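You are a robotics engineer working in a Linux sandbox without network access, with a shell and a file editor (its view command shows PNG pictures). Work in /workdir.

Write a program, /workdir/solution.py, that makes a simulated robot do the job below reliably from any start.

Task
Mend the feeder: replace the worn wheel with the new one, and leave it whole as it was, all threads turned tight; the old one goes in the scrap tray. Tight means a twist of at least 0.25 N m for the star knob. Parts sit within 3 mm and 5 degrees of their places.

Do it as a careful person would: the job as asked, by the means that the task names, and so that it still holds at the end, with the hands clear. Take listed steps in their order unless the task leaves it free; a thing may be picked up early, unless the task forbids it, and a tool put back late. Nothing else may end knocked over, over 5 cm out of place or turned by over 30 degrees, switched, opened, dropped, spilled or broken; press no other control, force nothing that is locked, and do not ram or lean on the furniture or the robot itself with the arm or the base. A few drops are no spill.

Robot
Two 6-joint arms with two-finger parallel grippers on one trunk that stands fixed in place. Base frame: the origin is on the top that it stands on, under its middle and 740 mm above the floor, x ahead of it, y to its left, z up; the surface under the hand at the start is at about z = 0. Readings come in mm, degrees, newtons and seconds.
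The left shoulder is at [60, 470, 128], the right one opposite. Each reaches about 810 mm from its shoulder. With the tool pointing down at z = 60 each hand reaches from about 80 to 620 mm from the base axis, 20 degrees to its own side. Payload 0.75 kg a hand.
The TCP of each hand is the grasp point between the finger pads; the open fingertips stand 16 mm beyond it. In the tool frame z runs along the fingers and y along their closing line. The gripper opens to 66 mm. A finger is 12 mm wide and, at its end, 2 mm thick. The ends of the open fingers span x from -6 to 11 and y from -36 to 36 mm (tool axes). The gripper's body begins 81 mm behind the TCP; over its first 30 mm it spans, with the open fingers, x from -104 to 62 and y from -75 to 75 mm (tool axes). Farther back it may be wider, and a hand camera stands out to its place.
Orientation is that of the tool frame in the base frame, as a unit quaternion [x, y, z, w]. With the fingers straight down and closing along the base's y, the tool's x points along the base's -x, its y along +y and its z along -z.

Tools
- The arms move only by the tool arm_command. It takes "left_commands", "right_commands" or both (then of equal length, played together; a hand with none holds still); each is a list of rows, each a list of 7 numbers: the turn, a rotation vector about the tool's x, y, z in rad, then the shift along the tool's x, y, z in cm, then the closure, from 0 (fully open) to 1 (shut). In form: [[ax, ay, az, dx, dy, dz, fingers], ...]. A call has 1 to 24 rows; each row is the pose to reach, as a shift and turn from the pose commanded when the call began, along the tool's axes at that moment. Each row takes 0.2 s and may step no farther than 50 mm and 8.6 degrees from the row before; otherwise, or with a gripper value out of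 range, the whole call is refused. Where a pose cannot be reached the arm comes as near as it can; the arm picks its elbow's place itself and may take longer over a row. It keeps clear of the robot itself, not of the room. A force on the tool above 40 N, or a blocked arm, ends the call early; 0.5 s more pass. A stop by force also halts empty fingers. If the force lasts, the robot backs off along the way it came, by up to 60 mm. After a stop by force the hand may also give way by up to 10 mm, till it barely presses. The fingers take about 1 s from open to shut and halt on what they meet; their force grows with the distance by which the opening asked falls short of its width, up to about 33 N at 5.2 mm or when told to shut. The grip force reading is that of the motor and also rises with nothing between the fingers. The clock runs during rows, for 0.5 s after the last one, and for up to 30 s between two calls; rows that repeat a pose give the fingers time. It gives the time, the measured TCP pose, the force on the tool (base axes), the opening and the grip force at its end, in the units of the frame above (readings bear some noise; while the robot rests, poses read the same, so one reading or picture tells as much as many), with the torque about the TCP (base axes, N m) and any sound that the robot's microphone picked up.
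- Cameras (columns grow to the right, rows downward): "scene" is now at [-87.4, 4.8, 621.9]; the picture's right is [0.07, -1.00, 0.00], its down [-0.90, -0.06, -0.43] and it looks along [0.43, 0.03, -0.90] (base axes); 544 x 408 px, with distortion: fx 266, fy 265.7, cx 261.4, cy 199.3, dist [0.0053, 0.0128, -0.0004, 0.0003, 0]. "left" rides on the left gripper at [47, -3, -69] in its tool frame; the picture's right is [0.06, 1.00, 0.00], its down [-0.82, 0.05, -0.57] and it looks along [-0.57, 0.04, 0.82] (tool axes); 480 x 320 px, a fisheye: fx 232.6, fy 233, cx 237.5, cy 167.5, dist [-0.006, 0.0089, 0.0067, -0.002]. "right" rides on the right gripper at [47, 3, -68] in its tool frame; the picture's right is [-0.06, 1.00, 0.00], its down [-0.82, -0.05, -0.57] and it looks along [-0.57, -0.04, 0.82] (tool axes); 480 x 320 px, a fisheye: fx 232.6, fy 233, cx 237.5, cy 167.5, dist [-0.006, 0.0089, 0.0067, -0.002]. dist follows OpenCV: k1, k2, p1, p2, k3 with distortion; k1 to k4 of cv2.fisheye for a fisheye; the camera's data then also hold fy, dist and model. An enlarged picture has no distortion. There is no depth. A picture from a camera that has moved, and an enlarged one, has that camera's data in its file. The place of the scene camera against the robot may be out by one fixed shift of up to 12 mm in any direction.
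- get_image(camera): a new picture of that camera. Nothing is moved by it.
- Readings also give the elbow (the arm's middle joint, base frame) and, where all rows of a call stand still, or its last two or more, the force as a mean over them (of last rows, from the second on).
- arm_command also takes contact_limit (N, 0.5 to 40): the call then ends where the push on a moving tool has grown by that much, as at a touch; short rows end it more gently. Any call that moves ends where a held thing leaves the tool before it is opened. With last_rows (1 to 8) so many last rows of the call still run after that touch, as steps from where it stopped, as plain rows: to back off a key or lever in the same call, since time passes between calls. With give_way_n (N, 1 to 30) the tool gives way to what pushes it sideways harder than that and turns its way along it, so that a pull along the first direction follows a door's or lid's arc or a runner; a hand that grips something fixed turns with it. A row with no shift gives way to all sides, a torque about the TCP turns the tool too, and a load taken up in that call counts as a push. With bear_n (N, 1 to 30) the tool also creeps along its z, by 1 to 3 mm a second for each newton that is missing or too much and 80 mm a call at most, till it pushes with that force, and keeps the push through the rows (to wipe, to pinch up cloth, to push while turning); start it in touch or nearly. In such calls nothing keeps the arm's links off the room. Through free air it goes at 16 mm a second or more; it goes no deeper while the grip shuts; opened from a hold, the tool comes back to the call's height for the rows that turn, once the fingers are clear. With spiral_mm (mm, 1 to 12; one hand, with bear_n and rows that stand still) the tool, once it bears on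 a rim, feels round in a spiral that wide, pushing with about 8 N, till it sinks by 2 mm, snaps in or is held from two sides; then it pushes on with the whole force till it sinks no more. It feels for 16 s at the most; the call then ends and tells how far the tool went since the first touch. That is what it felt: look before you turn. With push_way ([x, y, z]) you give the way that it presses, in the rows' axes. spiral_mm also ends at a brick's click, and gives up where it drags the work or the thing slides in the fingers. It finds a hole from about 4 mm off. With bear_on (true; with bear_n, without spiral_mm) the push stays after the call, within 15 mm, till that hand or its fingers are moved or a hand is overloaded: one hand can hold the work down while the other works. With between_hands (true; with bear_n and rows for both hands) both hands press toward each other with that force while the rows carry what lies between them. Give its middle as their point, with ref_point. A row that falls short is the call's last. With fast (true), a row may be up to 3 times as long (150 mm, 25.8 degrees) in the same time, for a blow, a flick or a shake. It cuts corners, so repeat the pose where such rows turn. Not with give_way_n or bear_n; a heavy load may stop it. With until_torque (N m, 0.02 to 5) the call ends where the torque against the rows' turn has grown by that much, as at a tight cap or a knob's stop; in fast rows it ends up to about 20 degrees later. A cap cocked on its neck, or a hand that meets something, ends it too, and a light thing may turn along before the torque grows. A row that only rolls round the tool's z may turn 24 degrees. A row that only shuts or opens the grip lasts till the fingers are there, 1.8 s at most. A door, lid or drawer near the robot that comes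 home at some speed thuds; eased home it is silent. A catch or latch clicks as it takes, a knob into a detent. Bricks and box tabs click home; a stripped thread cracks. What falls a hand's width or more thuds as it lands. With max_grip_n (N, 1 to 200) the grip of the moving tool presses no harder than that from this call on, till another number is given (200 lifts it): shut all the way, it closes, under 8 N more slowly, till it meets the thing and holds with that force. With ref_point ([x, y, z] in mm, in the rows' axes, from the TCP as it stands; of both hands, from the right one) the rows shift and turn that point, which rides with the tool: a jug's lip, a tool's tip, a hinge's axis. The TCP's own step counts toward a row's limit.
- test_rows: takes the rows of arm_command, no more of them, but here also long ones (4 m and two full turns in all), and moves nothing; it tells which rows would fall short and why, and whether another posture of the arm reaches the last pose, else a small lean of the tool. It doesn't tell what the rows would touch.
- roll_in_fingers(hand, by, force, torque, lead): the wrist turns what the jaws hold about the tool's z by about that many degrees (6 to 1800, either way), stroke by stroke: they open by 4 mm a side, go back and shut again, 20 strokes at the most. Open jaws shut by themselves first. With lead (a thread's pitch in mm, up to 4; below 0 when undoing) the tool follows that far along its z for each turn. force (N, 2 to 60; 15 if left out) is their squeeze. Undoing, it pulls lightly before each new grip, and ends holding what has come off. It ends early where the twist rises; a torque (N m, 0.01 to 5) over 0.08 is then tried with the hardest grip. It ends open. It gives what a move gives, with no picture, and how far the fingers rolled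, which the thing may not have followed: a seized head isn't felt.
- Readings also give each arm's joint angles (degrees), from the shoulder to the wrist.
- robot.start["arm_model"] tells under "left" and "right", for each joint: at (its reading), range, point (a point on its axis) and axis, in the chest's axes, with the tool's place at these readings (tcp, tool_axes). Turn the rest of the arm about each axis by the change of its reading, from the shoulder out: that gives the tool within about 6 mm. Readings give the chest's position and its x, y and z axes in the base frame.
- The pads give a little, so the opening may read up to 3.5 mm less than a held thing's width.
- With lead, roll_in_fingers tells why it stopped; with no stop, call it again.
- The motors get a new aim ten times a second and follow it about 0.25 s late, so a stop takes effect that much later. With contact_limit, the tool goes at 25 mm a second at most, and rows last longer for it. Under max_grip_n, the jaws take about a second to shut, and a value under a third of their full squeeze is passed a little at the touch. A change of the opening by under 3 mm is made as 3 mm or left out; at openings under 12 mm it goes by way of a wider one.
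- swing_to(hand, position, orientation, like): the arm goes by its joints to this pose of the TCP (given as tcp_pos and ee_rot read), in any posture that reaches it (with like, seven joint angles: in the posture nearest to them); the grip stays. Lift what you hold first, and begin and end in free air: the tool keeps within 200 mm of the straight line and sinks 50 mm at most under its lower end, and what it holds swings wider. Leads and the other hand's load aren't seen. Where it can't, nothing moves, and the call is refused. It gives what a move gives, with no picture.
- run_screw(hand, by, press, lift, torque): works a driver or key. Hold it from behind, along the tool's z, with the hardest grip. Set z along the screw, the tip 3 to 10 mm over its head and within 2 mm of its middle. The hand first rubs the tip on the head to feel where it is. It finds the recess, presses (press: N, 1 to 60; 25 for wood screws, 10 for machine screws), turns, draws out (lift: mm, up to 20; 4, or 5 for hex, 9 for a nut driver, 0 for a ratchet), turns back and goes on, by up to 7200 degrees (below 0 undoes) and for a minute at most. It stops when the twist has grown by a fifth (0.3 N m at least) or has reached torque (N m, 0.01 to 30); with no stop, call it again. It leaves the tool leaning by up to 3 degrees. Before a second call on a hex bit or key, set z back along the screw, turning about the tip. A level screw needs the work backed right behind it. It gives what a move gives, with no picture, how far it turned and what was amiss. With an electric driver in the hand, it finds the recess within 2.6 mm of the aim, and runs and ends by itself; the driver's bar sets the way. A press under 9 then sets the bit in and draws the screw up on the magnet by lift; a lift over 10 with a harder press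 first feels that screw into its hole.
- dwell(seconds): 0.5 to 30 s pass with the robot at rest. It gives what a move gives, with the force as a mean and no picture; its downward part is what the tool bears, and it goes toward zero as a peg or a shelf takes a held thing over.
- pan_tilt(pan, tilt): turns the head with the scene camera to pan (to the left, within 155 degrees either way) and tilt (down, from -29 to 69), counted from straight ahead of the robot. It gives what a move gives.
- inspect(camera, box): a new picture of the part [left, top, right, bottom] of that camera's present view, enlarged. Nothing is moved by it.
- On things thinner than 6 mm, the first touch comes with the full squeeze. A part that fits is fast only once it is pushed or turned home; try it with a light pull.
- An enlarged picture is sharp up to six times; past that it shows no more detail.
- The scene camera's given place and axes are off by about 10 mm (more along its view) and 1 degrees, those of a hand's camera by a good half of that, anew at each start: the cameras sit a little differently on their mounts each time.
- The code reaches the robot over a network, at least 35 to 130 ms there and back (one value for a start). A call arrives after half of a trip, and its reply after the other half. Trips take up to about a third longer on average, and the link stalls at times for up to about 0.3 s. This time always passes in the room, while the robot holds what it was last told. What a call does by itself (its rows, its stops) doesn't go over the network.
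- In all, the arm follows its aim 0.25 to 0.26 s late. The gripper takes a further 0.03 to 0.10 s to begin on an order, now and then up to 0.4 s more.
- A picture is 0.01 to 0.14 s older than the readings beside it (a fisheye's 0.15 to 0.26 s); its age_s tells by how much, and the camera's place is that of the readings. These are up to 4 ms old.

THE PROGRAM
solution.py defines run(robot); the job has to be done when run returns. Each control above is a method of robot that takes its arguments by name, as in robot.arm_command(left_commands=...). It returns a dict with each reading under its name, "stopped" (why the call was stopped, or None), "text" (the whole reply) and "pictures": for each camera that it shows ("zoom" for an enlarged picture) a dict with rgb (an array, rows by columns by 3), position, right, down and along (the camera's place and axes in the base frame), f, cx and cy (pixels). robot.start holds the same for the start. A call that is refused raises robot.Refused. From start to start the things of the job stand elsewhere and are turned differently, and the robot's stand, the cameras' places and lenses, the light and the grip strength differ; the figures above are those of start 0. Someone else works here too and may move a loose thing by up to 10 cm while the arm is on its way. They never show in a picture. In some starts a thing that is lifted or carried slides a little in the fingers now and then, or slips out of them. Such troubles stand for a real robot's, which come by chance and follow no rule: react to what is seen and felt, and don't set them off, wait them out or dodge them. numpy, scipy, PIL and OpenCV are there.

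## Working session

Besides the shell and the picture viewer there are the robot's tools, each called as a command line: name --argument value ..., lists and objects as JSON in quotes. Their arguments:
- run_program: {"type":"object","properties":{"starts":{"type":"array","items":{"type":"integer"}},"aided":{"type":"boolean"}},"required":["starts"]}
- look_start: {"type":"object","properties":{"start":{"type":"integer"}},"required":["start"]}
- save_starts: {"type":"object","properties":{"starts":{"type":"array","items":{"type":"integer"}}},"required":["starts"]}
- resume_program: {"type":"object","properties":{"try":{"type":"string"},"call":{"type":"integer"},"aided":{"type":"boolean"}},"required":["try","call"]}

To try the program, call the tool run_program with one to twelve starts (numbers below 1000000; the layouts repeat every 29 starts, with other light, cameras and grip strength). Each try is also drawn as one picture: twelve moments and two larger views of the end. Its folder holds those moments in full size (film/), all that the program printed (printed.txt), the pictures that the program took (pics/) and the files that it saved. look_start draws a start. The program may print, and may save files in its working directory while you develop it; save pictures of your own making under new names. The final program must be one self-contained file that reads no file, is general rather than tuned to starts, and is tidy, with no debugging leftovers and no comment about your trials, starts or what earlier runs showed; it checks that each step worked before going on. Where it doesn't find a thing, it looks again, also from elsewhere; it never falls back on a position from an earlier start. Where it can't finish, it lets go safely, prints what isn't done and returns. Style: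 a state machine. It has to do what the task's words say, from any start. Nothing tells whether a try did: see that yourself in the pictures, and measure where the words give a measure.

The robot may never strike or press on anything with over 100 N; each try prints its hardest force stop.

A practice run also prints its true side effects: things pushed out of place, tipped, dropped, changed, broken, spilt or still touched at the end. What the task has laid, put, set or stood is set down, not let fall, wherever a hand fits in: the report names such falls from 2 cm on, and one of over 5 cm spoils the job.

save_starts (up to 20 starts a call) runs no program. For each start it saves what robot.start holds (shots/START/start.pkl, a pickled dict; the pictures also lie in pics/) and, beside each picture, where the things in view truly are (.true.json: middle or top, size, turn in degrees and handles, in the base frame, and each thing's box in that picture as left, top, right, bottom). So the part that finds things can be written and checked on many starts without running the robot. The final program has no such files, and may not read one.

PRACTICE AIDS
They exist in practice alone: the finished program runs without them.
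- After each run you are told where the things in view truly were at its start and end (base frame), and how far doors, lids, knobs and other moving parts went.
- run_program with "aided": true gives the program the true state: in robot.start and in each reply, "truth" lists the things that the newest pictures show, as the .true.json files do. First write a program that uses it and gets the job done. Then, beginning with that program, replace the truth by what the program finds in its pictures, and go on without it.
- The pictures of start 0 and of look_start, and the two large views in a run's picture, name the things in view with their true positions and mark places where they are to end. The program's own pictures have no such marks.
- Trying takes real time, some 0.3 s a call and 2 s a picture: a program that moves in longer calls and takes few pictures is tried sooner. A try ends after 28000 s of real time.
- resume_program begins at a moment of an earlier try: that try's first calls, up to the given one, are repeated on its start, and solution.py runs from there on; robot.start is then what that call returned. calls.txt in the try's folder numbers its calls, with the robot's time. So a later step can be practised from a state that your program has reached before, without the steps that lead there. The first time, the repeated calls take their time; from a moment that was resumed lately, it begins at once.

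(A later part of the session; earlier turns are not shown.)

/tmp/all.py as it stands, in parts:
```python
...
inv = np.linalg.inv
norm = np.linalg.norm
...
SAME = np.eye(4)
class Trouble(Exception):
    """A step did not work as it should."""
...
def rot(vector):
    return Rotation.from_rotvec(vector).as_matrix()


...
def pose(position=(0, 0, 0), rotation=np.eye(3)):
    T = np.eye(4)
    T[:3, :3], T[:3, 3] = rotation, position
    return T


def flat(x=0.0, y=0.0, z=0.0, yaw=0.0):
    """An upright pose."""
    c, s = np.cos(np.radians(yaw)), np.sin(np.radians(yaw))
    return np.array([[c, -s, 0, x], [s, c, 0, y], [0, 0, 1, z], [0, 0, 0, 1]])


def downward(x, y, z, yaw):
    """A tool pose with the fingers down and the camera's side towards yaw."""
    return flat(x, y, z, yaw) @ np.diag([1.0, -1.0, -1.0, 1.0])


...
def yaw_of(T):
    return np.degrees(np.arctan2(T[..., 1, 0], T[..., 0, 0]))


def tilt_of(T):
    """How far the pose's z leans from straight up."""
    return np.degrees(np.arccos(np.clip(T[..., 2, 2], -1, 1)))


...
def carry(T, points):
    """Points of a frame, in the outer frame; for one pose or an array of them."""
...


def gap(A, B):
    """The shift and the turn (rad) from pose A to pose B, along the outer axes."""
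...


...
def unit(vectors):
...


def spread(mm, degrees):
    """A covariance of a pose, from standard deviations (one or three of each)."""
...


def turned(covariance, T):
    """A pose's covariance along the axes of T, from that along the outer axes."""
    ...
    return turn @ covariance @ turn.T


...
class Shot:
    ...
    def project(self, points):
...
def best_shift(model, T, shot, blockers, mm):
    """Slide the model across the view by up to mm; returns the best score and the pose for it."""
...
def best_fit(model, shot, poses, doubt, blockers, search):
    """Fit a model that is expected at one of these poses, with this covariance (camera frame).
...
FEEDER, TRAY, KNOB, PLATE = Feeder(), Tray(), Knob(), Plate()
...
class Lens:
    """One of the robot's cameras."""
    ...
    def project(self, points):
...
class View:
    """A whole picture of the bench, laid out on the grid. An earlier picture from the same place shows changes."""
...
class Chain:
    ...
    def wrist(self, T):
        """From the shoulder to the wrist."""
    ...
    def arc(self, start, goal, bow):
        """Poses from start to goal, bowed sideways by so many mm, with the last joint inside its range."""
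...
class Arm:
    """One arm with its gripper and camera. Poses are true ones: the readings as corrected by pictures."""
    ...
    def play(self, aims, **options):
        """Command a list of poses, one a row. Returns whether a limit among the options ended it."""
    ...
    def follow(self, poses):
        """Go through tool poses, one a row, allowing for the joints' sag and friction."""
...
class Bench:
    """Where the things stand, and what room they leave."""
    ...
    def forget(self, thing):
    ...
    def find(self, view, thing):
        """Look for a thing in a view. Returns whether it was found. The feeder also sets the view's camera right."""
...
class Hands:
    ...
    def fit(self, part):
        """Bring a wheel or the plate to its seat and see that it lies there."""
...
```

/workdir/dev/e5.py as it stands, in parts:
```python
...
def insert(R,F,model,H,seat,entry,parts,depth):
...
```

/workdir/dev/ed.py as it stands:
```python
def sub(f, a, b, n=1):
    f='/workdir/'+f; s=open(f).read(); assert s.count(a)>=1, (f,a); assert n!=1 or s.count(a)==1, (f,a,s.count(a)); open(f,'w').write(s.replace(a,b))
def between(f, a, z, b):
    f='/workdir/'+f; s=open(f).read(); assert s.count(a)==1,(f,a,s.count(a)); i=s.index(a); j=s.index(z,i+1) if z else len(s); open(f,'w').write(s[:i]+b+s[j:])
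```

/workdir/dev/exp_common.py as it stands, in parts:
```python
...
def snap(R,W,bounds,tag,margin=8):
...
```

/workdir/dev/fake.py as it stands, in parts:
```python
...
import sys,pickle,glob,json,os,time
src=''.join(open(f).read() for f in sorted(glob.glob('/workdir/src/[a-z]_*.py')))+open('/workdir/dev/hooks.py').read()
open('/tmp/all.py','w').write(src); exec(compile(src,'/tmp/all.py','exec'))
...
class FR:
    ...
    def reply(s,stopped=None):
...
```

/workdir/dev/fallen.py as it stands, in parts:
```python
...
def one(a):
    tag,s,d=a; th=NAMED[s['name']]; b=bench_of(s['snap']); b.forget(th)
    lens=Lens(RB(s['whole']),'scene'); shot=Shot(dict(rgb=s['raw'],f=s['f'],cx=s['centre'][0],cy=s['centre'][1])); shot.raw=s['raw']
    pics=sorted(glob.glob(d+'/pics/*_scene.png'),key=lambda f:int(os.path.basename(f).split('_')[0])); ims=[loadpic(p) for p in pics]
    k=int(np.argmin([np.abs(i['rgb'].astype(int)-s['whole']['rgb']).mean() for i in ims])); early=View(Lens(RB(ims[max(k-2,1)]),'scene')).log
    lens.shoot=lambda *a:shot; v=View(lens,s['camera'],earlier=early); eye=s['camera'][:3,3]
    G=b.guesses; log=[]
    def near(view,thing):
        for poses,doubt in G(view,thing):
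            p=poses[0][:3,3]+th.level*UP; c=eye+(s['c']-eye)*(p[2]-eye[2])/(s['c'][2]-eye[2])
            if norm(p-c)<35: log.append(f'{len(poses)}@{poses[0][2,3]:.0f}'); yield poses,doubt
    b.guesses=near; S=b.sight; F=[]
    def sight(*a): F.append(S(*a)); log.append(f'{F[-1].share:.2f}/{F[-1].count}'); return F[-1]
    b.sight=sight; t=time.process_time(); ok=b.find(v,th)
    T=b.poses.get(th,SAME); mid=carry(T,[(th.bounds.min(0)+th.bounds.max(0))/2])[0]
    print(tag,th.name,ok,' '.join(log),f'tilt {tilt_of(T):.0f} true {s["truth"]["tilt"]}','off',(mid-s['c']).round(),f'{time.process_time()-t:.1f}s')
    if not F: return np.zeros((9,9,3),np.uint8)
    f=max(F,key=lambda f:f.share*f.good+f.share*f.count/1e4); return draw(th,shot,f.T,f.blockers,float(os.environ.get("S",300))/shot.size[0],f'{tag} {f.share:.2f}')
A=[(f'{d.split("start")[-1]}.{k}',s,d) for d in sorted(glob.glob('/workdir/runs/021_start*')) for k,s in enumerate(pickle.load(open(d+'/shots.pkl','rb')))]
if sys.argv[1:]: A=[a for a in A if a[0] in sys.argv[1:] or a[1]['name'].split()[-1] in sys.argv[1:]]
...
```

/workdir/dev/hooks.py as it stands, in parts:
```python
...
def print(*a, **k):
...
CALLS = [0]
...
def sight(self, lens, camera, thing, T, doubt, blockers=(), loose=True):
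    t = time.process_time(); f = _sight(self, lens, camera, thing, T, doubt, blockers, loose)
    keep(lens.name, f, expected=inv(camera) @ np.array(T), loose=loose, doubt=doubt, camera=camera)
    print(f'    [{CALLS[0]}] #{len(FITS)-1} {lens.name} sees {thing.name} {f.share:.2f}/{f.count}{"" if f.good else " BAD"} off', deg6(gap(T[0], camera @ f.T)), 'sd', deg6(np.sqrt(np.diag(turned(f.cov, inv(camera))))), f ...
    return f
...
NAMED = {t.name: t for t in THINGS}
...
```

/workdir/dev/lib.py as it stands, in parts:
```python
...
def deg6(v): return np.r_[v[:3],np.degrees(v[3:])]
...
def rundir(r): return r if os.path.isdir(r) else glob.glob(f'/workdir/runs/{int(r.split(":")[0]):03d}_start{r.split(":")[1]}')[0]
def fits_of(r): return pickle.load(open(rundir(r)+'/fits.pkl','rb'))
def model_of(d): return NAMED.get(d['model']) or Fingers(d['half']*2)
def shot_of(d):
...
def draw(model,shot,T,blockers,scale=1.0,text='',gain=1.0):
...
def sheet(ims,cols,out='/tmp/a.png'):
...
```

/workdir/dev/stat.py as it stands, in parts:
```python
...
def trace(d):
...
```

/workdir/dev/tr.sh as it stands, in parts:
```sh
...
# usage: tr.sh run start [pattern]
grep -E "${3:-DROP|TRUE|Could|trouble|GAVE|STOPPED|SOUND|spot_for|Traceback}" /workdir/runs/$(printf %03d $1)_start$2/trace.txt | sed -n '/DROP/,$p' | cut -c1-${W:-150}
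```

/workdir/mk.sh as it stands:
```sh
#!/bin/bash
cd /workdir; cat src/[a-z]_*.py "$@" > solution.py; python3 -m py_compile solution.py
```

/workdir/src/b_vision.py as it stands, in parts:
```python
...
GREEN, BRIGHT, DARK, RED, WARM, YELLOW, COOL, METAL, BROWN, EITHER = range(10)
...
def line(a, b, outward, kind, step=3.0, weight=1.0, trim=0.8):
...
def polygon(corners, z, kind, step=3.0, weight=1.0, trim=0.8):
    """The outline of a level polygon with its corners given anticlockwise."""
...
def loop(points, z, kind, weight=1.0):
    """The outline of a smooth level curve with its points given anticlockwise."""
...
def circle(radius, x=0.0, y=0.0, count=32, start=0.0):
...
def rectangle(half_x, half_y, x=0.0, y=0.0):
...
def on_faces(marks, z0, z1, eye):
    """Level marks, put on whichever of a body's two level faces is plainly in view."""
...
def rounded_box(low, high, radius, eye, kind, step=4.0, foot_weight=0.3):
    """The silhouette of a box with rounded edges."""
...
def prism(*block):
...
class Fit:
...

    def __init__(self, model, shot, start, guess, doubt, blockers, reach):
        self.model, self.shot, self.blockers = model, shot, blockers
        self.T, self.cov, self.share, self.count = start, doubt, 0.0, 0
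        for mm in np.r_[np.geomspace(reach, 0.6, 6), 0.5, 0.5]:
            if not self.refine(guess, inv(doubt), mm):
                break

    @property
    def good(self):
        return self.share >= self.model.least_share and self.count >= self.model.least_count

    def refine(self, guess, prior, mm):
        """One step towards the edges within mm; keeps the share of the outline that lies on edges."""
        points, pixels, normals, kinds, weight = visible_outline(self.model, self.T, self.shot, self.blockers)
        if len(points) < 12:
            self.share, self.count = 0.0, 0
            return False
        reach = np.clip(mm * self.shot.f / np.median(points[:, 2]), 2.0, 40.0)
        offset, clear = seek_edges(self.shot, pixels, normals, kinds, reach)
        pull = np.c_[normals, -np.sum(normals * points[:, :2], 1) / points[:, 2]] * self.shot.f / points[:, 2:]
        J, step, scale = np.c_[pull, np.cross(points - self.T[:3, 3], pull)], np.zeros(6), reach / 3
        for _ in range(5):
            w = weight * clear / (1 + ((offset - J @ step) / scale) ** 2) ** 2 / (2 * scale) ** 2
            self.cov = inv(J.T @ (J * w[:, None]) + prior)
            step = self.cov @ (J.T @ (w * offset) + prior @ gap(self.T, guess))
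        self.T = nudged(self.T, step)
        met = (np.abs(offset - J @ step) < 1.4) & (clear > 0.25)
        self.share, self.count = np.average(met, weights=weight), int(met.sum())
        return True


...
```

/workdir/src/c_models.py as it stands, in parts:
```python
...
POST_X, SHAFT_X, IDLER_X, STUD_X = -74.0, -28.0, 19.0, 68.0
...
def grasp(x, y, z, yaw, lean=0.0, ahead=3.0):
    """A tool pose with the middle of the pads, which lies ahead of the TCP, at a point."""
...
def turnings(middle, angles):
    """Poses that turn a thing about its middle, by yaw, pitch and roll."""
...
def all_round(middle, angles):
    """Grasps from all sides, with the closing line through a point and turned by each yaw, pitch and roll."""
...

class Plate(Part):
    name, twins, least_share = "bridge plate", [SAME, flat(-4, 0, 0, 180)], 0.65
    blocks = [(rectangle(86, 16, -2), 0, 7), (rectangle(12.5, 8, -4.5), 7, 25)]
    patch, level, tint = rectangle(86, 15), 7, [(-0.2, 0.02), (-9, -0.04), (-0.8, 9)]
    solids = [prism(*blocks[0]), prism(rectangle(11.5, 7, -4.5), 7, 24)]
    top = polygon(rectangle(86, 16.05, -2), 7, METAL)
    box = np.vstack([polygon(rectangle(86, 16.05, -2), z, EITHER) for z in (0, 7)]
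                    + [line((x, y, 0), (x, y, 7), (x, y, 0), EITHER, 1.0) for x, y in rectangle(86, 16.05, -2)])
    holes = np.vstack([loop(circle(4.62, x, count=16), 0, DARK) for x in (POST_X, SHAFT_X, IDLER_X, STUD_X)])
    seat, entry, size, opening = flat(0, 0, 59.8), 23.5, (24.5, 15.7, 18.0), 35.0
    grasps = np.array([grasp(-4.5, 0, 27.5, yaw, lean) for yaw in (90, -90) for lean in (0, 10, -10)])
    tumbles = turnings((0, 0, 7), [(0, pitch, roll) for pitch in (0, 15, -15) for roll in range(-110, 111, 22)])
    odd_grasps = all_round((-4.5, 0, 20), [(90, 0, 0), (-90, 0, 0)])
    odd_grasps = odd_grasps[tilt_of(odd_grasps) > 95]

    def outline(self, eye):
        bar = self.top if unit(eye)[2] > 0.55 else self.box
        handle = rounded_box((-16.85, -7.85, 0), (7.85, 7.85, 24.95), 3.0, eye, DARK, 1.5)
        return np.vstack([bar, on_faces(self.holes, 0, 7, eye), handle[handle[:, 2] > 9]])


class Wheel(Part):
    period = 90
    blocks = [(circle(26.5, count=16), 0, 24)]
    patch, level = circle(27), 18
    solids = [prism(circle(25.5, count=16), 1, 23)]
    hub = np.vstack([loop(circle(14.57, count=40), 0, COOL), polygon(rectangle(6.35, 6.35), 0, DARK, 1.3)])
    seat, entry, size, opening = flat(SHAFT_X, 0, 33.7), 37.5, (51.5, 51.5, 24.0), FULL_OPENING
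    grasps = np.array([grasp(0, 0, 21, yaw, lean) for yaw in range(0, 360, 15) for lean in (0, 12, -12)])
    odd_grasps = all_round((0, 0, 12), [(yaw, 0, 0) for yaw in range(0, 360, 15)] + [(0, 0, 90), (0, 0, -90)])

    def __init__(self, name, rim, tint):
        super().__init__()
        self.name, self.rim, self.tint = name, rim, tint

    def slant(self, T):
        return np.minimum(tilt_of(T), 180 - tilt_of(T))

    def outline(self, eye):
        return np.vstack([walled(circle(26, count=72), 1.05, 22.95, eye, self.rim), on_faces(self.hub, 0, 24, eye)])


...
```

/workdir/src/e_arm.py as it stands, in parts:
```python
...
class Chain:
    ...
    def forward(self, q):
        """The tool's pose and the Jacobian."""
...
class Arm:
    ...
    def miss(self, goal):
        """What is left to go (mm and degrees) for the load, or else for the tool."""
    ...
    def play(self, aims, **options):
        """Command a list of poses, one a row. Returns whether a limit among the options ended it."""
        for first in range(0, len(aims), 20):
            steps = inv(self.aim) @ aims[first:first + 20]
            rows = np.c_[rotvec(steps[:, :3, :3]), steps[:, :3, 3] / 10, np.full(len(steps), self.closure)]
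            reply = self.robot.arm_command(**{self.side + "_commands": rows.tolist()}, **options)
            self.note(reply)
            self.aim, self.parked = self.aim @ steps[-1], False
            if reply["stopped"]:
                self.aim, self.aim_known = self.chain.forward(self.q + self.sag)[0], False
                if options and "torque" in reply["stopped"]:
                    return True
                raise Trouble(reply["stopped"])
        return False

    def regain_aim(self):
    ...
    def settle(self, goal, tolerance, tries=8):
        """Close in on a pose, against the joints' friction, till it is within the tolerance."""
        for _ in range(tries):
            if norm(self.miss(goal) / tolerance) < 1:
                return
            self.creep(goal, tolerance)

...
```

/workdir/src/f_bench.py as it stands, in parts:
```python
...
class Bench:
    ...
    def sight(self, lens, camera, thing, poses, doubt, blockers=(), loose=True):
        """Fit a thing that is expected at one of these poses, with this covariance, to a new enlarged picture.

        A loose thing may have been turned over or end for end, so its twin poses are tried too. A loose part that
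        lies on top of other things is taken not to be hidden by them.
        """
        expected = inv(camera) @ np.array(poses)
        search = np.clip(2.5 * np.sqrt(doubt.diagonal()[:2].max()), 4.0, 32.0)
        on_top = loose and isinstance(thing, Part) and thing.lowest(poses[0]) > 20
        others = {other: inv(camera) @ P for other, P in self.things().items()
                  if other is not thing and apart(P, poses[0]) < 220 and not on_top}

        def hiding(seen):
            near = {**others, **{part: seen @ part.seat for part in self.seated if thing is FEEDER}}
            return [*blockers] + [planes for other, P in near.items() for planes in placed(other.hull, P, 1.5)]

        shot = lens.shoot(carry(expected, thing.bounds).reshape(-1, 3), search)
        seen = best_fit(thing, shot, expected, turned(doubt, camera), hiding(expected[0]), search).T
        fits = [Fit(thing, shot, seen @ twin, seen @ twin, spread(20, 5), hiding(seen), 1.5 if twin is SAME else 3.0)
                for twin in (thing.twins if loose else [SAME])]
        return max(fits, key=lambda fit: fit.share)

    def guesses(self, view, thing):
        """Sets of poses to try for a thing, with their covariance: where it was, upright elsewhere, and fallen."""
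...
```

```bash
cd /workdir; sed -n '392,400p;454,459p' runs/024_start2/calls.txt | cut -c1-260; cat > dev/lg.py <<'EOF'
exec(open('/workdir/dev/lib.py').read())
L=pickle.load(open(rundir(sys.argv[1])+'/log.pkl','rb'))
for a in sys.argv[2:]:
    lo,hi=map(int,a.split('-'))
    for l in L:
        if lo<=l[0]<=hi: print(l[0],l[1][0],'q',np.degrees(l[2]).round(),'lag',np.degrees(l[3]).round(1),'F',l[4][:3].round(),'at',l[7][:3,3].round(),l[8])
    print()
EOF
python3 dev/lg.py 24:2 380-384 395-399 410-418 451-462; python3 dev/lg.py 24:5 816-828
```

```text
392 406.1 s arm_command
393 406.9 s arm_command
394 407.6 s arm_command
395 408.4 s arm_command
396 409.6 s arm_command
397 411.2 s arm_command
398 415.9 s arm_command
399 418.9 s arm_command
400 418.9 s get_image
454 464.4 s inspect
455 469.8 s arm_command
456 472.9 s arm_command
457 472.9 s inspect
458 475.5 s arm_command
459 476.4 s arm_command
380 r q [137.  -1. 143. -22.  74.  -6.] lag [-0.3  0.1  0.4 -0.3 -0.6  0.4] F [-2.  1.  4.] at [  39. -327.   40.] 65.5
381 r q [137.  -1. 143. -22.  73.  -6.] lag [-0.7  0.   1.2 -0.5 -1.4  0.4] F [-2.  2.  3.] at [  40. -327.   38.] 65.5
382 r q [137.  -1. 143. -22.  73.  -6.] lag [-1.1  0.1  2.3 -0.9 -2.7  0.5] F [-3.  0.  4.] at [  40. -327.   38.] 65.5
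383 r q [137.  -1. 143. -22.  73.  -6.] lag [-1.5  0.1  3.3 -1.3 -3.9  0.5] F [-3.  1.  4.] at [  40. -327.   38.] 65.5
384 r q [137.  -1. 143. -22.  73.  -6.] lag [-1.9  0.1  4.4 -1.7 -5.1  0.5] F [-2.  1.  4.] at [  40. -327.   38.] 65.5

395 r q [137.  -1. 143. -22.  73.  -6.] lag [ -6.1   0.1  15.6  -5.7 -18.2   0.5] F [-2.  1.  3.] at [  40. -327.   37.] 65.5
396 r q [140.   4. 127. -21.  88.  -5.] lag [ -2.9  -4.7  16.1  -1.2 -14.9  -0.9] F [ 6. -3. -0.] at [ -11. -292.   83.] 65.5
397 r q [142.   9. 104. -22. 107.  -6.] lag [ -2.1 -10.2  19.1   0.8 -13.   -1.1] F [ 2. -1. -5.] at [ -69. -255.  156.] 65.5
399 r q [  1. -53. 118.   0. 111.  -0.] lag [ -6.3  13.6   4.   -1.6 -15.2  -9.3] F [-1.  4. -4.] at [ 167. -459.  281.] 65.5

411 r q [ 55. -59. 113.  -5. 121.  51.] lag [ 68.9  59.5  13.8  -6.5 -31.6  91.7] F [ 0.  1. -5.] at [ 115. -449.  310.] 65.5
414 r q [ 51. -59. 113.  -5. 122.  47.] lag [ 71.9  53.6  24.2  -6.5 -41.9  98.3] F [ 2.  0. -5.] at [ 115. -452.  311.] 65.5
416 r q [ 49. -59. 112.  -5. 122.  46.] lag [ 2.1  0.2  0.  -0.2 -0.2  1.8] F [-0.  2. -6.] at [ 115. -453.  312.] 65.5
417 r q [ 34. -56. 104.  -3. 125.  32.] lag [14.8  0.3  0.2 -2.5  0.4 13.1] F [-1. -2. -8.] at [ 114. -454.  346.] 65.5
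418 r q [ -6. -40. 122.  -1.  96. -11.] lag [ 1.1 -0.1  0.9 -0.9 -0.5  1.1] F [0. 2. 5.] at [ 242. -480.  236.] 65.5

451 r q [122.   5. 137. -13.  79. 143.] lag [ -0.1   3.   10.1  -1.5 -11.9  -0. ] F [-1.  1.  3.] at [  50. -324.   39.] 50.8
452 r q [121.   4. 125. -14.  89. 144.] lag [ 0.2 -1.1 10.4 -0.4 -9.5 -0.3] F [ 1. -2. -6.] at [  30. -283.   82.] 50.8
453 r q [122.  -2. 132. -12.  89. 143.] lag [-0.  -0.9 11.  -0.7 -9.3 -1.6] F [-4.  6. -1.] at [  41. -314.   86.] 50.8
456 r q [115.   7. 112. -24.  83. -39.] lag [-0.1 -1.4 11.3 -0.9 -9.6  0.5] F [ 3. -7. -1.] at [  54. -180.   98.] 50.8
458 r q [118.   5. 117. -29.  78. -40.] lag [ 0.  -2.1 11.9 -1.  -9.6  1.6] F [-4.  8. -2.] at [  53. -179.   94.] 50.8
459 r q [118.  -0. 124. -28.  76. -44.] lag [-0.3 -2.1 11.8 -1.1 -9.4  0.5] F [-4.  7. -2.] at [  65. -211.   89.] 50.8
460 r q [118.  -1. 126. -28.  76. -44.] lag [-0.4 -1.8 11.7 -1.6 -9.6  1.4] F [-4.  6. -2.] at [  69. -217.   87.] 50.8
461 r q [118.  -1. 126. -28.  75. -44.] lag [-0.5 -0.2 11.3 -1.8 -9.9  2.1] F [-1.  1.  3.] at [  72. -219.   84.] 50.8
462 r q [118.  -1. 127. -29.  75. -42.] lag [ -0.7  -0.1  11.1  -1.6 -10.    1.9] F [-0.  1.  3.] at [  72. -218.   82.] 50.8

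816 l q [62. 25. 87.  2. 68. -2.] lag [-0.3 -0.1 -0.6  0.   0.2  0.3] F [ 2. -2.  3.] at [277.  63.  62.] 66.0
818 l q [62. 26. 87.  2. 67. -2.] lag [-0.3 -0.  -0.1 -0.1 -0.3  0.3] F [-2.  3.  6.] at [279.  62.  56.] 66.0
819 l q [62. 26. 87.  3. 67. -2.] lag [-0.2  0.5 -0.1 -0.3 -0.4  0.4] F [-6.  8.  9.] at [278.  62.  56.] 66.0
820 l q [62. 26. 87.  3. 67. -2.] lag [-0.2  0.9 -0.1 -0.6 -0.5  0.4] F [-4.  6. 14.] at [279.  62.  56.] 66.0
821 l q [62. 26. 87.  3. 67. -2.] lag [-0.3  1.4 -0.  -0.7 -0.5  0.4] F [-6. 11. 18.] at [279.  62.  56.] 66.0
822 l q [62. 26. 86.  3. 68. -2.] lag [-0.4  1.6  0.5 -0.8 -1.1  0.3] F [-8. 13. 22.] at [279.  62.  56.] 66.0
823 l q [62. 26. 86.  3. 68. -2.] lag [-0.4  2.   0.7 -1.  -1.2  0.4] F [-2.  3. 27.] at [279.  61.  56.] 66.0
824 l q [62. 26. 86.  3. 68. -2.] lag [-0.4  2.3  1.  -1.1 -1.3  0.4] F [-1.  0. 33.] at [279.  61.  56.] 66.0
825 l q [62. 26. 86.  2. 67. -2.] lag [-0.5  2.7  1.3 -1.1 -1.4  0.2] F [-0.  0. 36.] at [279.  61.  56.] 66.0
826 l q [62. 26. 86.  3. 68. -2.] lag [-0.  -1.1 -0.5  0.  -0.  -0. ] F [-4.  7. -2.] at [279.  62.  56.] 66.0
827 l q [62. 26. 86.  2. 68. -2.] lag [-0.  -1.1 -0.5  0.1  0.2  0.1] F [ 3. -2.  1.] at [279.  61.  56.] 66.0
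828 l q [62. 24. 84.  2. 72. -2.] lag [ 0.  -2.  -1.3  0.1  0.5  0.1] F [-0.  1. -6.] at [279.  63.  81.] 66.0
```

```bash
cd /workdir; cat > dev/x_short.py <<'EOF'

def run(robot):
    np.set_printoptions(precision=1, suppress=True, linewidth=200)
    print(np.array(robot.start['arm_model']['right']['range']).T)
    arm = Arm(robot, 'right'); real = robot.arm_command
    class R:
        def arm_command(s, **k):
            r = real(**k); s.r = r; return r
    arm.robot = rr = R()
    def go(T, tag):
        arm.follow(arm.chain.arc(arm.tool, T, 0)[1:])
        print(tag, 'stopped', rr.r['stopped'], 'q', np.degrees(arm.q), 'lag', np.degrees(arm.lag), 'stretch', norm(arm.chain.wrist(arm.read)).round())
    go(downward(240, -470, 230, 180), 'rest'); print(sorted(rr.r)); print(rr.r['text'][:500])
    go(downward(240, -470, 100, 180), 'low')
    go(downward(190, -470, 60, 180), 'fold'); print(rr.r['text'][:700])
    go(downward(240, -470, 230, 180), 'rest'); print(rr.r['text'][:300])
EOF
./mk.sh dev/x_short.py; python3 - <<'EOF'
exec(open('/workdir/dev/lib.py').read())
M=[]
for d in glob.glob('/workdir/runs/023_start*'):
    L=pickle.load(open(d+'/log.pkl','rb')); lag=np.degrees([l[3] for l in L]); q=np.degrees([l[2] for l in L])
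    M.append(np.r_[np.abs(lag).max(0),q.min(0),q.max(0)])
print(np.array(M).round(1))
EOF
```

```text
[[   0.6    3.1    1.4    0.5    0.8    2.6   -5.6  -37.2   59.9   -0.4   38.5  -82.1   87.1   38.7  150.7    7.5  103.2   59.8]
 [   1.     2.4    2.5    0.5    1.4    2.9   -3.9  -34.8   29.7   -4.5   44.5 -116.6   85.4   35.9  150.4    0.4  118.    99.6]
 [   0.8    2.5    1.9    0.4    1.4    2.2   -2.9  -37.8   52.7   -4.1   45.7 -119.3   84.7   39.6  141.     0.2  110.    81.7]
 [   1.1    2.7    2.7    0.6    1.2    3.1   -7.   -37.7   26.8  -14.1   39.8  -94.6   89.4   42.6  130.8    1.   119.8   65.7]
 [   1.     2.6    2.1    0.4    1.1    2.3   -4.7  -34.5   25.8   -3.    45.2  -98.3   79.    38.   139.7    0.3  120.8   89.2]
 [   0.8    2.3    1.7    0.5    1.1    3.    -4.1  -35.    62.1   -2.2   44.1 -116.5   86.5   31.9  144.2    5.6  107.4   55.5]
 [   1.1    2.8    2.4    0.5    1.1    2.3   -3.1  -40.3   25.2   -7.9   43.5 -140.2   90.2   51.8  141.     1.6  121.3   74.1]
 [   0.7    2.3    2.     0.5    0.8    2.1   -6.3  -37.    37.4   -3.    44.7  -56.8  103.7   40.3  147.3    0.6  116.   103.6]
 [   0.8    2.3    2.1    0.8    1.4    2.6   -4.4  -36.    28.8   -9.1   47.8 -129.2   99.5   41.   135.9   39.5  118.5  131.1]
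 [   0.7    2.6    1.9    0.5    1.1    2.6   -6.7  -36.5   44.2   -2.    40.6  -97.7   86.9   43.8  134.4   16.   108.1  123.6]
 [   1.     2.7    2.     0.7    1.3    2.1   -5.6  -36.8   48.9  -12.    36.1 -140.3   79.    39.3  145.3    2.8  111.7   60.2]
 [   0.9    2.9    1.7    0.4    1.5    2.5   -3.4  -38.9   50.6   -4.3   47.7  -52.4   78.9   40.   131.6    3.4  110.1   93.6]]
```

run_program --starts '[2]' --aided true

```text
start 2: the program ran to its end; ended at 8 s after 4 calls; force stops 0; side effects: none; picture: runs/025_start2/film.png
truly, at the start (base frame, mm): strap feeder middle [229.0, -100.0, 42.0], turned -94.0 degrees; new wheel middle [188.0, -271.0, 12.0], turned -33.0 degrees; bridge plate middle [230.0, -98.0, 73.0], turned -94.0 degrees; star knob middle [224.0, -168.0, 77.0], turned -94.0 degrees; worn wheel middle [232.0, -72.0, 46.0], turned -94.0 degrees; scrap tray top [213.0, 149.0, 4.0], turned -88.0 degrees; tape roll middle [550.0, 455.0, 24.0], turned 0.0 degrees; supplies carton middle [540.0, -575.0, 65.0], turned -86.0 degrees; leaflet middle [437.0, -110.0, 133.0], turned -92.0 degrees
truly, at the end (base frame, mm): strap feeder middle [229.0, -100.0, 42.0], turned -94.0 degrees; new wheel middle [188.0, -271.0, 12.0], turned -33.0 degrees; bridge plate middle [230.0, -98.0, 73.0], turned -94.0 degrees; star knob middle [224.0, -168.0, 77.0], turned -94.0 degrees; worn wheel middle [232.0, -72.0, 46.0], turned -94.0 degrees; scrap tray top [213.0, 149.0, 4.0], turned -88.0 degrees; tape roll middle [550.0, 455.0, 24.0], turned 0.0 degrees; supplies carton middle [540.0, -575.0, 65.0], turned -86.0 degrees; leaflet middle [437.0, -110.0, 133.0], turned -92.0 degrees
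[[-175. -104.    0.    2. -175. -105. -175.]
 [ 175.   70.    0.  178.  175.  126.  175.]]
rest stopped None q [  0.8 -34.5 120.3  -0.   93.8   1. ] lag [-0.9 -0.5 -0.2  0.1 -0.1 -1.2] stretch 352.0
['chest axes', 'chest position', 'head pan, tilt', 'left_ee_rot', 'left_elbow', 'left_finger_force', 'left_finger_gap', 'left_force', 'left_joint angles', 'left_tcp_pos', 'left_torque', 'pictures', "right joints allow a turn about the tool's z of", 'right_ee_rot', 'right_elbow', 'right_finger_force', 'right_finger_gap', 'right_force', 'right_joint angles', 'right_tcp_pos', 'right_torque', 'stopped', 'text', 'time', 'truth']
time: 2.0
left_tcp_pos: [396.0, 471.1, 286.9]
left_ee_rot: [0.0, 1.0, -0.002, -0.01]
left_force: [-1.7, 0.2, -1.2]
left_torque: [0.09, -0.08, 0.08]
left_finger_gap: 66.1
left_finger_force: 0.0
left_joint angles: [-0.3, -2.7, 0.0, 81.9, 0.2, 102.0, -0.3]
left_elbow: [105.8, 470.0, 430.1]
right_tcp_pos: [239.6, -467.7, 230.9]
right_ee_rot: [0.002, 1.0, 0.0, 0.003]
right_force: [4.1, 1.4, 3.9]
right_torque: [-0.07, 0.07, -0.1]
right_finger_gap: 66.1
right_finger_force: 0.0
right_joint angles: [0.7,
low stopped None q [  0.6 -29.5 142.7  -0.   66.6   0.8] lag [-0.7 -0.  -0.2  0.1 -0.  -1. ] stretch 249.0
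fold stopped None q [  0.7 -36.9 155.4  -0.1  61.3   1. ] lag [-0.8 -0.7  0.   0.2 -0.  -1.2] stretch 187.0
time: 5.3
left_tcp_pos: [396.1, 471.1, 287.0]
left_ee_rot: [0.0, 1.0, -0.002, -0.01]
left_force: [-2.1, -0.8, -1.5]
left_torque: [0.08, -0.06, 0.04]
left_finger_gap: 66.1
left_finger_force: 0.1
left_joint angles: [-0.3, -2.7, 0.0, 81.8, 0.2, 102.0, -0.3]
left_elbow: [105.8, 470.0, 430.1]
right_tcp_pos: [191.8, -468.9, 60.9]
right_ee_rot: [0.002, 1.0, -0.001, 0.002]
right_force: [5.5, 1.4, 2.3]
right_torque: [0.05, 0.11, -0.1]
right_finger_gap: 66.1
right_finger_force: 0.1
right_joint angles: [0.6, -36.9, 0.0, 155.4, -0.1, 61.4, 0.8]
right_elbow: [-71.9, -471.1, 404.0]
right joints allow a turn about the tool's z of: [0.0, -10.0]
chest position: [-0.1, -0.2, 128.0]
chest axes: [[1.0, 0.0, 0.0
rest stopped None q [  0.3 -34.4 121.    0.   93.8   0.5] lag [-0.4  0.1 -1.5  0.1  0.3 -0.7] stretch 349.0
time: 7.7
left_tcp_pos: [396.1, 471.2, 287.0]
left_ee_rot: [0.0, 1.0, -0.002, -0.01]
left_force: [-2.5, -1.0, -1.0]
left_torque: [0.03, -0.09, 0.06]
left_finger_gap: 66.1
left_finger_force: 0.2
left_joint angles: [-0.3, -2.7, 0.0, 81.8, 0.2, 102.0, -0.3]
left_elbow: [105.8, 470.0, 430.1]
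right_tcp_p
```

```bash
cd /workdir; python3 - <<'EOF'
s=open('dev/x_short.py').read()
s=s[:s.index("    print(np.array(robot")]+s[s.index("    arm = Arm"):s.index("    go(downward(240, -470, 230, 180), 'rest'); print(sorted")]
s+='''    def extra():
        print('   ', [l[:330] for l in rr.r['text'].split('\\n') if not l.startswith(('left_', 'right_', 'chest', 'head', 'time'))])
    go(downward(240, -470, 230, 180), 'rest')
    go(downward(190, -470, 60, 180), 'fold')
    go(downward(130, -470, 60, 180), 'short'); extra()
    arm.play([arm.aim]); print(np.degrees(arm.lag)); extra()
    go(downward(240, -470, 230, 180), 'rest'); extra()
'''
open('dev/x_short.py','w').write(s)
EOF
./mk.sh dev/x_short.py
```

```text
(no output)
```

run_program --starts '[2]' --aided true

```text
start 2: the program ran to its end; ended at 8 s after 5 calls; force stops 0; side effects: none; picture: runs/026_start2/film.png
truly, at the start (base frame, mm): strap feeder middle [229.0, -100.0, 42.0], turned -94.0 degrees; new wheel middle [188.0, -271.0, 12.0], turned -33.0 degrees; bridge plate middle [230.0, -98.0, 73.0], turned -94.0 degrees; star knob middle [224.0, -168.0, 77.0], turned -94.0 degrees; worn wheel middle [232.0, -72.0, 46.0], turned -94.0 degrees; scrap tray top [213.0, 149.0, 4.0], turned -88.0 degrees; tape roll middle [550.0, 455.0, 24.0], turned 0.0 degrees; supplies carton middle [540.0, -575.0, 65.0], turned -86.0 degrees; leaflet middle [437.0, -110.0, 133.0], turned -92.0 degrees
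truly, at the end (base frame, mm): strap feeder middle [229.0, -100.0, 42.0], turned -94.0 degrees; new wheel middle [188.0, -271.0, 12.0], turned -33.0 degrees; bridge plate middle [230.0, -98.0, 73.0], turned -94.0 degrees; star knob middle [224.0, -168.0, 77.0], turned -94.0 degrees; worn wheel middle [232.0, -72.0, 46.0], turned -94.0 degrees; scrap tray top [213.0, 149.0, 4.0], turned -88.0 degrees; tape roll middle [550.0, 455.0, 24.0], turned 0.0 degrees; supplies carton middle [540.0, -575.0, 65.0], turned -86.0 degrees; leaflet middle [437.0, -110.0, 133.0], turned -92.0 degrees
rest stopped None q [  0.8 -34.5 120.3  -0.   93.8   1. ] lag [-0.9 -0.5 -0.2  0.1 -0.1 -1.2] stretch 352.0
fold stopped None q [  0.7 -36.7 155.3  -0.   61.3   0.8] lag [-0.8 -0.4  0.1  0.1 -0.  -0.9] stretch 187.0
short stopped None q [  0.7 -37.7 156.1   0.   61.7   0.7] lag [ -0.7 -19.5   6.4   0.1  12.6  -0.8] stretch 183.0
    ["right hand out of reach, approached as far as the arm can: row 1 (row 1: the arm would meet the robot's body; short by 15.0 mm and 0.0 degrees)", "right joints allow a turn about the tool's z of: [0.0, 0.0]"]
[ -0.7 -19.5   6.4   0.1  12.6  -0.8]
    ["right joints allow a turn about the tool's z of: [0.0, 0.0]"]
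rest stopped None q [  0.3 -23.1 113.3  -0.1  90.3   0.3] lag [ -0.4 -11.2   6.2   0.2   3.7  -0.5] stretch 381.0
    ["right joints allow a turn about the tool's z of: [170.0, -170.0]"]
```

```bash
cd /workdir; python3 - <<'EOF'
import sys; sys.path.insert(0,'dev')
from ed import *
sub('src/e_arm.py','''            if reply["stopped"]:
                self.aim, self.aim_known = self.chain.forward(self.q + self.sag)[0], False
                if options and "torque" in reply["stopped"]:
                    return True
                raise Trouble(reply["stopped"])
        return False
''','''            stop = reply["stopped"]
            if not stop and "out of reach" in reply["text"] and np.abs(self.lag - self.sag).max() > np.radians(2):
                stop = f"the {self.side} hand cannot go there"
            if stop:
                self.aim, self.aim_known = self.chain.forward(self.q + self.sag)[0], False
                if options and "torque" in stop:
                    return True
                raise Trouble(stop)
        return False
''')
sub('src/e_arm.py','''till it is within the tolerance."""
        for _ in range(tries):
            if norm(self.miss(goal) / tolerance) < 1:
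''','''till it is within the tolerance or bears on something."""
        for _ in range(tries):
            if norm(self.miss(goal) / tolerance) < 1 or self.force[2] > 15:
''')
sub('dev/hooks.py','''            snd = ''','''            if 'out of reach' in r.get('text', ''): print(f'   [{CALLS[0]}] STOPPED short', [l[40:] for l in r['text'].split('\\n') if 'out of reach' in l])
            snd = ''')
EOF
cat > dev/fallen2.py <<'EOF'
exec(open('/workdir/dev/lib.py').read())
from multiprocessing import Pool
import re
class RB:
    def __init__(s,p): s.start={'pictures':{'scene':p}}
    def get_image(s,camera): return s.start
def bench_of(snap):
    b=Bench([]); b.poses={NAMED[k]:T for k,T in snap['poses'].items()}; b.seated={NAMED[k] for k in snap['seated']}
    return b
def one(a):
    tag,d,k,name=a; s=pickle.load(open(d+'/shots.pkl','rb'))[k]; th=NAMED[name]; b=bench_of(s['snap']); b.forget(th); b.clutter=s['snap']['clutter'].astype(np.float32)
    F=pickle.load(open(d+'/fits.pkl','rb')); t=open(d+'/trace.txt').read()
    ids=[int(i) for c,i in re.findall(r'\[(\d+)\] #(\d+) scene',t[t[:t.index(f'TRUE [{s["call"]}]')].rindex('] survey'):t.index(f'TRUE [{s["call"]}]')])]
    shots=[shot_of(F[i]) for i in ids]
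    lens=Lens(RB(s['whole']),'scene'); v=View(lens,s['camera'],earlier=s['orderly'].astype(np.float32))
    def shoot(points,margin):
        def score(sh):
            px=sh.project(points); return np.all((px>0)&(px<sh.size),1).mean()-0.1*norm(px.mean(0)-sh.size/2)/sh.size[0]
        return max(shots,key=score)
    lens.shoot=shoot
    tr=s['truth']; c=np.array(tr[name]['centre'])+np.r_[b.poses[FEEDER][:2,3]-tr['strap feeder']['centre'][:2],0]
    S=b.sight; R=[]; log=[]
    def sight(*a): R.append(S(*a)); log.append(f'{len(a[3])}:{R[-1].share:.2f}/{R[-1].count}'); return R[-1]
    b.sight=sight; t=time.process_time(); ok=b.find(v,th)
    T=b.poses.get(th,SAME); mid=carry(T,[(th.bounds.min(0)+th.bounds.max(0))/2])[0]
    print(tag,name,ok,' '.join(log),f'tilt {tilt_of(T):.0f} true {tr[name]["tilt"]}','off',(mid-c).round(),f'{time.process_time()-t:.1f}s',flush=True)
    f=max(R,key=lambda f:f.share*f.good+f.share*f.count/1e4); return draw(th,f.shot,f.T,f.blockers,float(os.environ.get("S",400))/f.shot.size[0],f'{tag} {f.share:.2f}')
A=[]
for d in sorted(glob.glob('/workdir/runs/02[2-9]_start*')+glob.glob('/workdir/runs/03*_start*')):
    if not os.path.exists(d+'/shots.pkl'): continue
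    done=set()
    for k,s in enumerate(pickle.load(open(d+'/shots.pkl','rb'))):
        for name in ('bridge plate','star knob','new wheel','worn wheel'):
            t=s['truth'].get(name)
            if t and name not in s['snap']['seated'] and (t.get('tilt',0)>5 or t['centre'][2]>22) and (name,*np.round(np.array(t['centre'])/6)) not in done and 'strap feeder' in s['truth']:
                done.add((name,*np.round(np.array(t['centre'])/6))); A.append((f'{d[-10:].replace("_start",":")}.{k}',d,k,name))
if sys.argv[1:]: A=[a for a in A if a[0] in sys.argv[1:] or a[3].split()[-1] in sys.argv[1:]]
with Pool(2) as p: sheet(p.map(one,A,1),int(os.environ.get("C",4)))
EOF
OMP_NUM_THREADS=1 timeout 560 python3 dev/fallen2.py plate
```

```text
022:2.3 bridge plate True 1:0.34/77 1:0.42/93 1:0.53/105 1:0.15/34 1:0.16/13 1:0.00/0 33:0.83/180 tilt 12 true 13 off [ 4.  2. -3.] 12.7s
024:1.4 bridge plate True 1:0.00/0 1:0.21/46 1:0.00/0 1:0.34/83 1:0.01/2 1:0.29/66 33:0.95/212 tilt 13 true 13 off [-1. -0.  1.] 13.0s
024:2.5 bridge plate True 1:0.65/115 1:0.29/65 1:0.43/96 1:0.00/0 1:0.40/93 1:0.15/32 33:0.84/188 tilt 4 true 176 off [ 1. -1. 18.] 13.2s
024:0.4 bridge plate True 1:0.30/67 1:0.44/98 1:0.31/68 1:0.00/0 1:0.32/71 1:0.32/57 33:0.70/221 33:0.54/173 33:0.35/93 33:0.31/93 tilt 116 true 114 off [-52.  13.  88.] 55.0s
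024:5.4 bridge plate True 1:0.99/227 tilt 0 true 0 off [-1.  1.  0.] 0.3s
024:3.2 bridge plate True 1:0.16/36 1:0.19/45 1:0.00/0 1:0.17/38 1:0.40/87 1:0.14/22 33:0.79/255 33:0.85/113 tilt 113 true 102 off [  2.  -7. -18.] 22.2s
```

```bash
cd /workdir; python3 - <<'EOF'
import sys; sys.path.insert(0,'dev')
from ed import *
between('src/c_models.py','class Plate(Part):','class Wheel(Part):','''class Plate(Part):
    name, least_share = "bridge plate", 0.65
    twins = [turn @ flip for flip in (SAME, pose((0, 0, 7), rot([np.pi, 0, 0]))) for turn in (SAME, flat(-4, 0, 0, 180))]
    blocks = [(rectangle(86, 16.05, -2), 0, 7), (rectangle(12.5, 8, -4.5), 7, 25)]
    patch, level, tint = rectangle(86, 15), 7, [(-0.2, 0.02), (-9, -0.04), (-0.8, 9)]
    solids = [prism(*blocks[0]), prism(rectangle(11.5, 7, -4.5), 7, 24)]
    face = polygon(blocks[0][0], 0, METAL)
    edges = np.vstack([polygon(blocks[0][0], 0, EITHER, 8.0), polygon(blocks[0][0], 7, EITHER, 8.0)]
                      + [line((x, y, 0), (x, y, 7), (x, y, 0), EITHER, 1.0) for x, y in blocks[0][0]])
    holes = np.vstack([loop(circle(4.62, x, count=16), 0, DARK) for x in (POST_X, SHAFT_X, IDLER_X, STUD_X)])
    seat, entry, size, opening = flat(0, 0, 59.8), 23.5, (24.5, 15.7, 18.0), 35.0
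    grasps = np.array([grasp(-4.5, 0, 27.5, yaw, lean) for yaw in (90, -90) for lean in (0, 10, -10)])
    tumbles = turnings((0, 0, 7), [(0, pitch, roll) for pitch in (0, 15, -15) for roll in range(-110, 111, 22)])
    odd_grasps = all_round((-4.5, 0, 20), [(90, 0, 0), (-90, 0, 0)])
    odd_grasps = odd_grasps[tilt_of(odd_grasps) > 95]

    def outline(self, eye):
        bar = on_faces(self.face, 0, 7, eye) if abs(unit(eye)[2]) > 0.55 else self.edges
        handle = rounded_box((-16.85, -7.85, 0), (7.85, 7.85, 24.95), 3.0, eye, DARK, 1.5)
        return np.vstack([bar, on_faces(self.holes, 0, 7, eye), handle[handle[:, 2] > 9]])


''')
sub('src/b_vision.py','''    def refine(self, guess''','''    @property
    def merit(self):
        """How many more points of the outline lie on edges than off them."""
        return self.count * (2 - 1 / max(self.share, 0.01))

    def refine(self, guess''')
sub('src/f_bench.py','return max(fits, key=lambda fit: fit.share)\n\n    def guesses','return max(fits, key=lambda fit: fit.merit + 4 * (fit is fits[0]))\n\n    def guesses')
EOF
OMP_NUM_THREADS=1 C=3 timeout 560 python3 dev/fallen2.py plate
```

```text
022:2.3 bridge plate True 1:0.37/79 1:0.49/104 1:0.57/111 1:0.14/31 1:0.53/36 1:0.00/0 33:0.83/182 tilt 12 true 13 off [ 4.  2. -3.] 14.2s
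024:1.4 bridge plate True 1:0.00/0 1:0.21/47 1:0.00/0 1:0.34/68 1:0.02/2 1:0.29/66 33:0.95/212 tilt 13 true 13 off [-1. -0.  1.] 14.2s
024:2.5 bridge plate True 1:0.96/182 tilt 178 true 176 off [  9.  -3. -12.] 0.5s
024:0.4 bridge plate False 1:0.32/68 1:0.50/105 1:0.34/67 1:0.00/0 1:0.37/68 1:0.39/61 33:0.61/86 33:0.34/61 33:0.33/43 33:0.35/43 tilt 0 true 114 off [-198.  148.   -0.] 55.3s
024:5.4 bridge plate True 1:0.99/227 tilt 0 true 0 off [-1.  1.  0.] 0.5s
024:3.2 bridge plate True 1:0.16/36 1:0.19/38 1:0.00/0 1:0.19/37 1:0.40/86 1:0.21/27 33:0.68/106 33:0.72/41 33:0.39/59 33:0.38/75 33:0.34/10 tilt 113 true 102 off [-15.  -8.  19.] 54.5s
```

View /tmp/a.png

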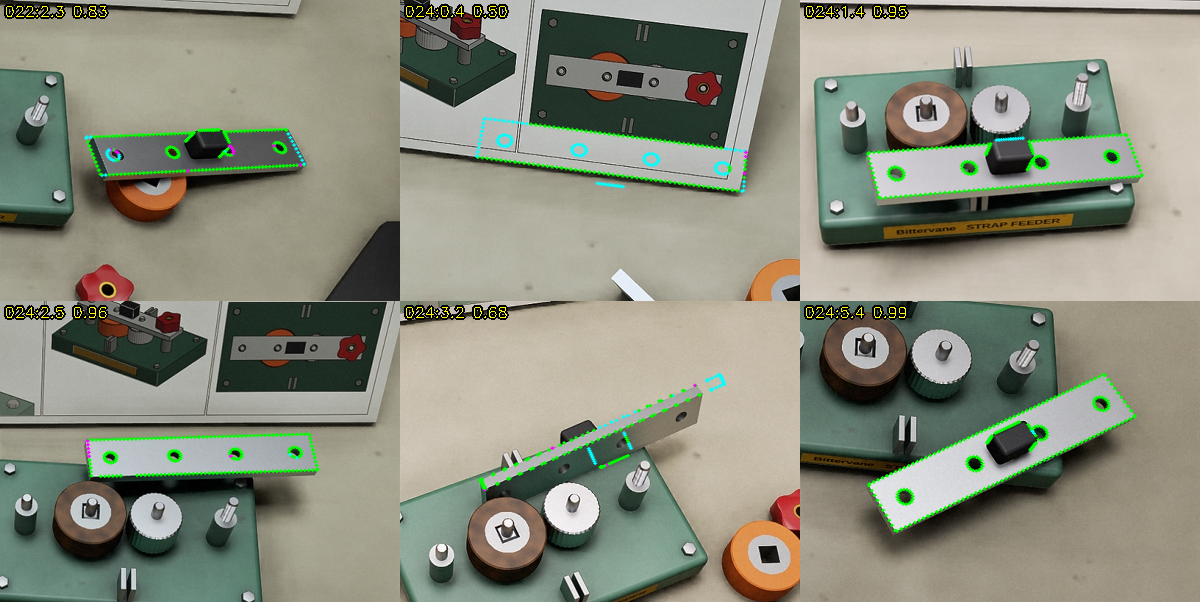

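```bash
cd /workdir; cat > dev/edge.py <<'EOF'
exec(open('/workdir/dev/lib.py').read())
ims=[]
for r,k,i in (('24:0',4,113),('24:3',2,91)):
    s=pickle.load(open(rundir(r)+'/shots.pkl','rb'))[k]; f=fits_of(r)[i]; shot=shot_of(f); cam=f['camera']; tr=s['truth']; t=tr['bridge plate']; print(t)
    c=np.array(t['centre'])+np.r_[s['snap']['poses']['feeder'][:2,3]-tr['strap feeder']['centre'][:2],0]
    print('guess',p:=(cam@f['expected'][5])[:3,3],yaw_of(cam@f['expected'][5]),'true',c)
    out=[]
    for sg in (1,-1):
      for yw in (0,180):
        T=flat(*c,yaw_of(cam@f['expected'][5])+yw)@pose(rotation=rot([np.radians(sg*t['tilt']),0,0]))@flat(2,0,-12.5); T=inv(cam)@T
        fit=best_fit(PLATE,shot,[T],turned(spread(5,4),cam),[],12); print(sg,yw,f'{fit.share:.2f}/{fit.count}',deg6(gap(cam@T,cam@fit.T)), 'slide', best_shift(PLATE,fit.T,shot,[],25)[0]); out.append(fit)
    fit=max(out,key=lambda f:f.merit); ims.append(draw(PLATE,shot,fit.T,[],1.4,f'{fit.share:.2f}'))
sheet(ims,2)
EOF
python3 dev/edge.py
```

```text
{'name': 'bridge plate', 'centre': [205.0, -144.0, 13.0], 'size': [172.0, 32.0, 26.0], 'yaw': 39.0, 'tilt': 114, 'foot_top_z': [-7.0, 33.0]}
guess [ 188. -152.    0.] 42.00000000000001 true [ 195.85 -147.89   13.  ]
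1 0 0.40/86 [ 6.71 -5.57  2.82  0.96 -1.5  -1.44] slide 0.5148743391036987
1 180 0.60/93 [-7.41  2.39 -4.    0.58 -3.1  -1.06] slide 0.7492295462172479
-1 0 0.54/83 [-7.21  2.22 -4.16  0.63 -3.17 -1.01] slide 0.7874674937920645
-1 180 0.41/87 [ 6.55 -5.45  2.81  0.95 -1.24 -1.54] slide 0.5254111886024475
{'name': 'bridge plate', 'centre': [245.0, -102.0, 45.0], 'size': [172.0, 32.0, 26.0], 'yaw': -64.0, 'tilt': 102, 'foot_top_z': [26.0, 63.0]}
guess [ 230.53 -111.85   40.  ] 114.00000000000001 true [ 243.15 -104.04   45.  ]
1 0 0.53/99 [-4.44  5.8   1.18 -4.32 -4.43 -0.34] slide 0.5832361578941345
1 180 0.50/64 [-5.63 -7.35 -3.86 -3.77 -8.08 -0.41] slide 0.5957015752792358
-1 0 0.53/69 [-5.77 -7.44 -3.43 -3.91 -8.69 -0.51] slide 0.6157210469245911
-1 180 0.70/131 [-1.97  0.17  1.21  0.7  -0.45  2.2 ] slide 0.6675764918327332
```

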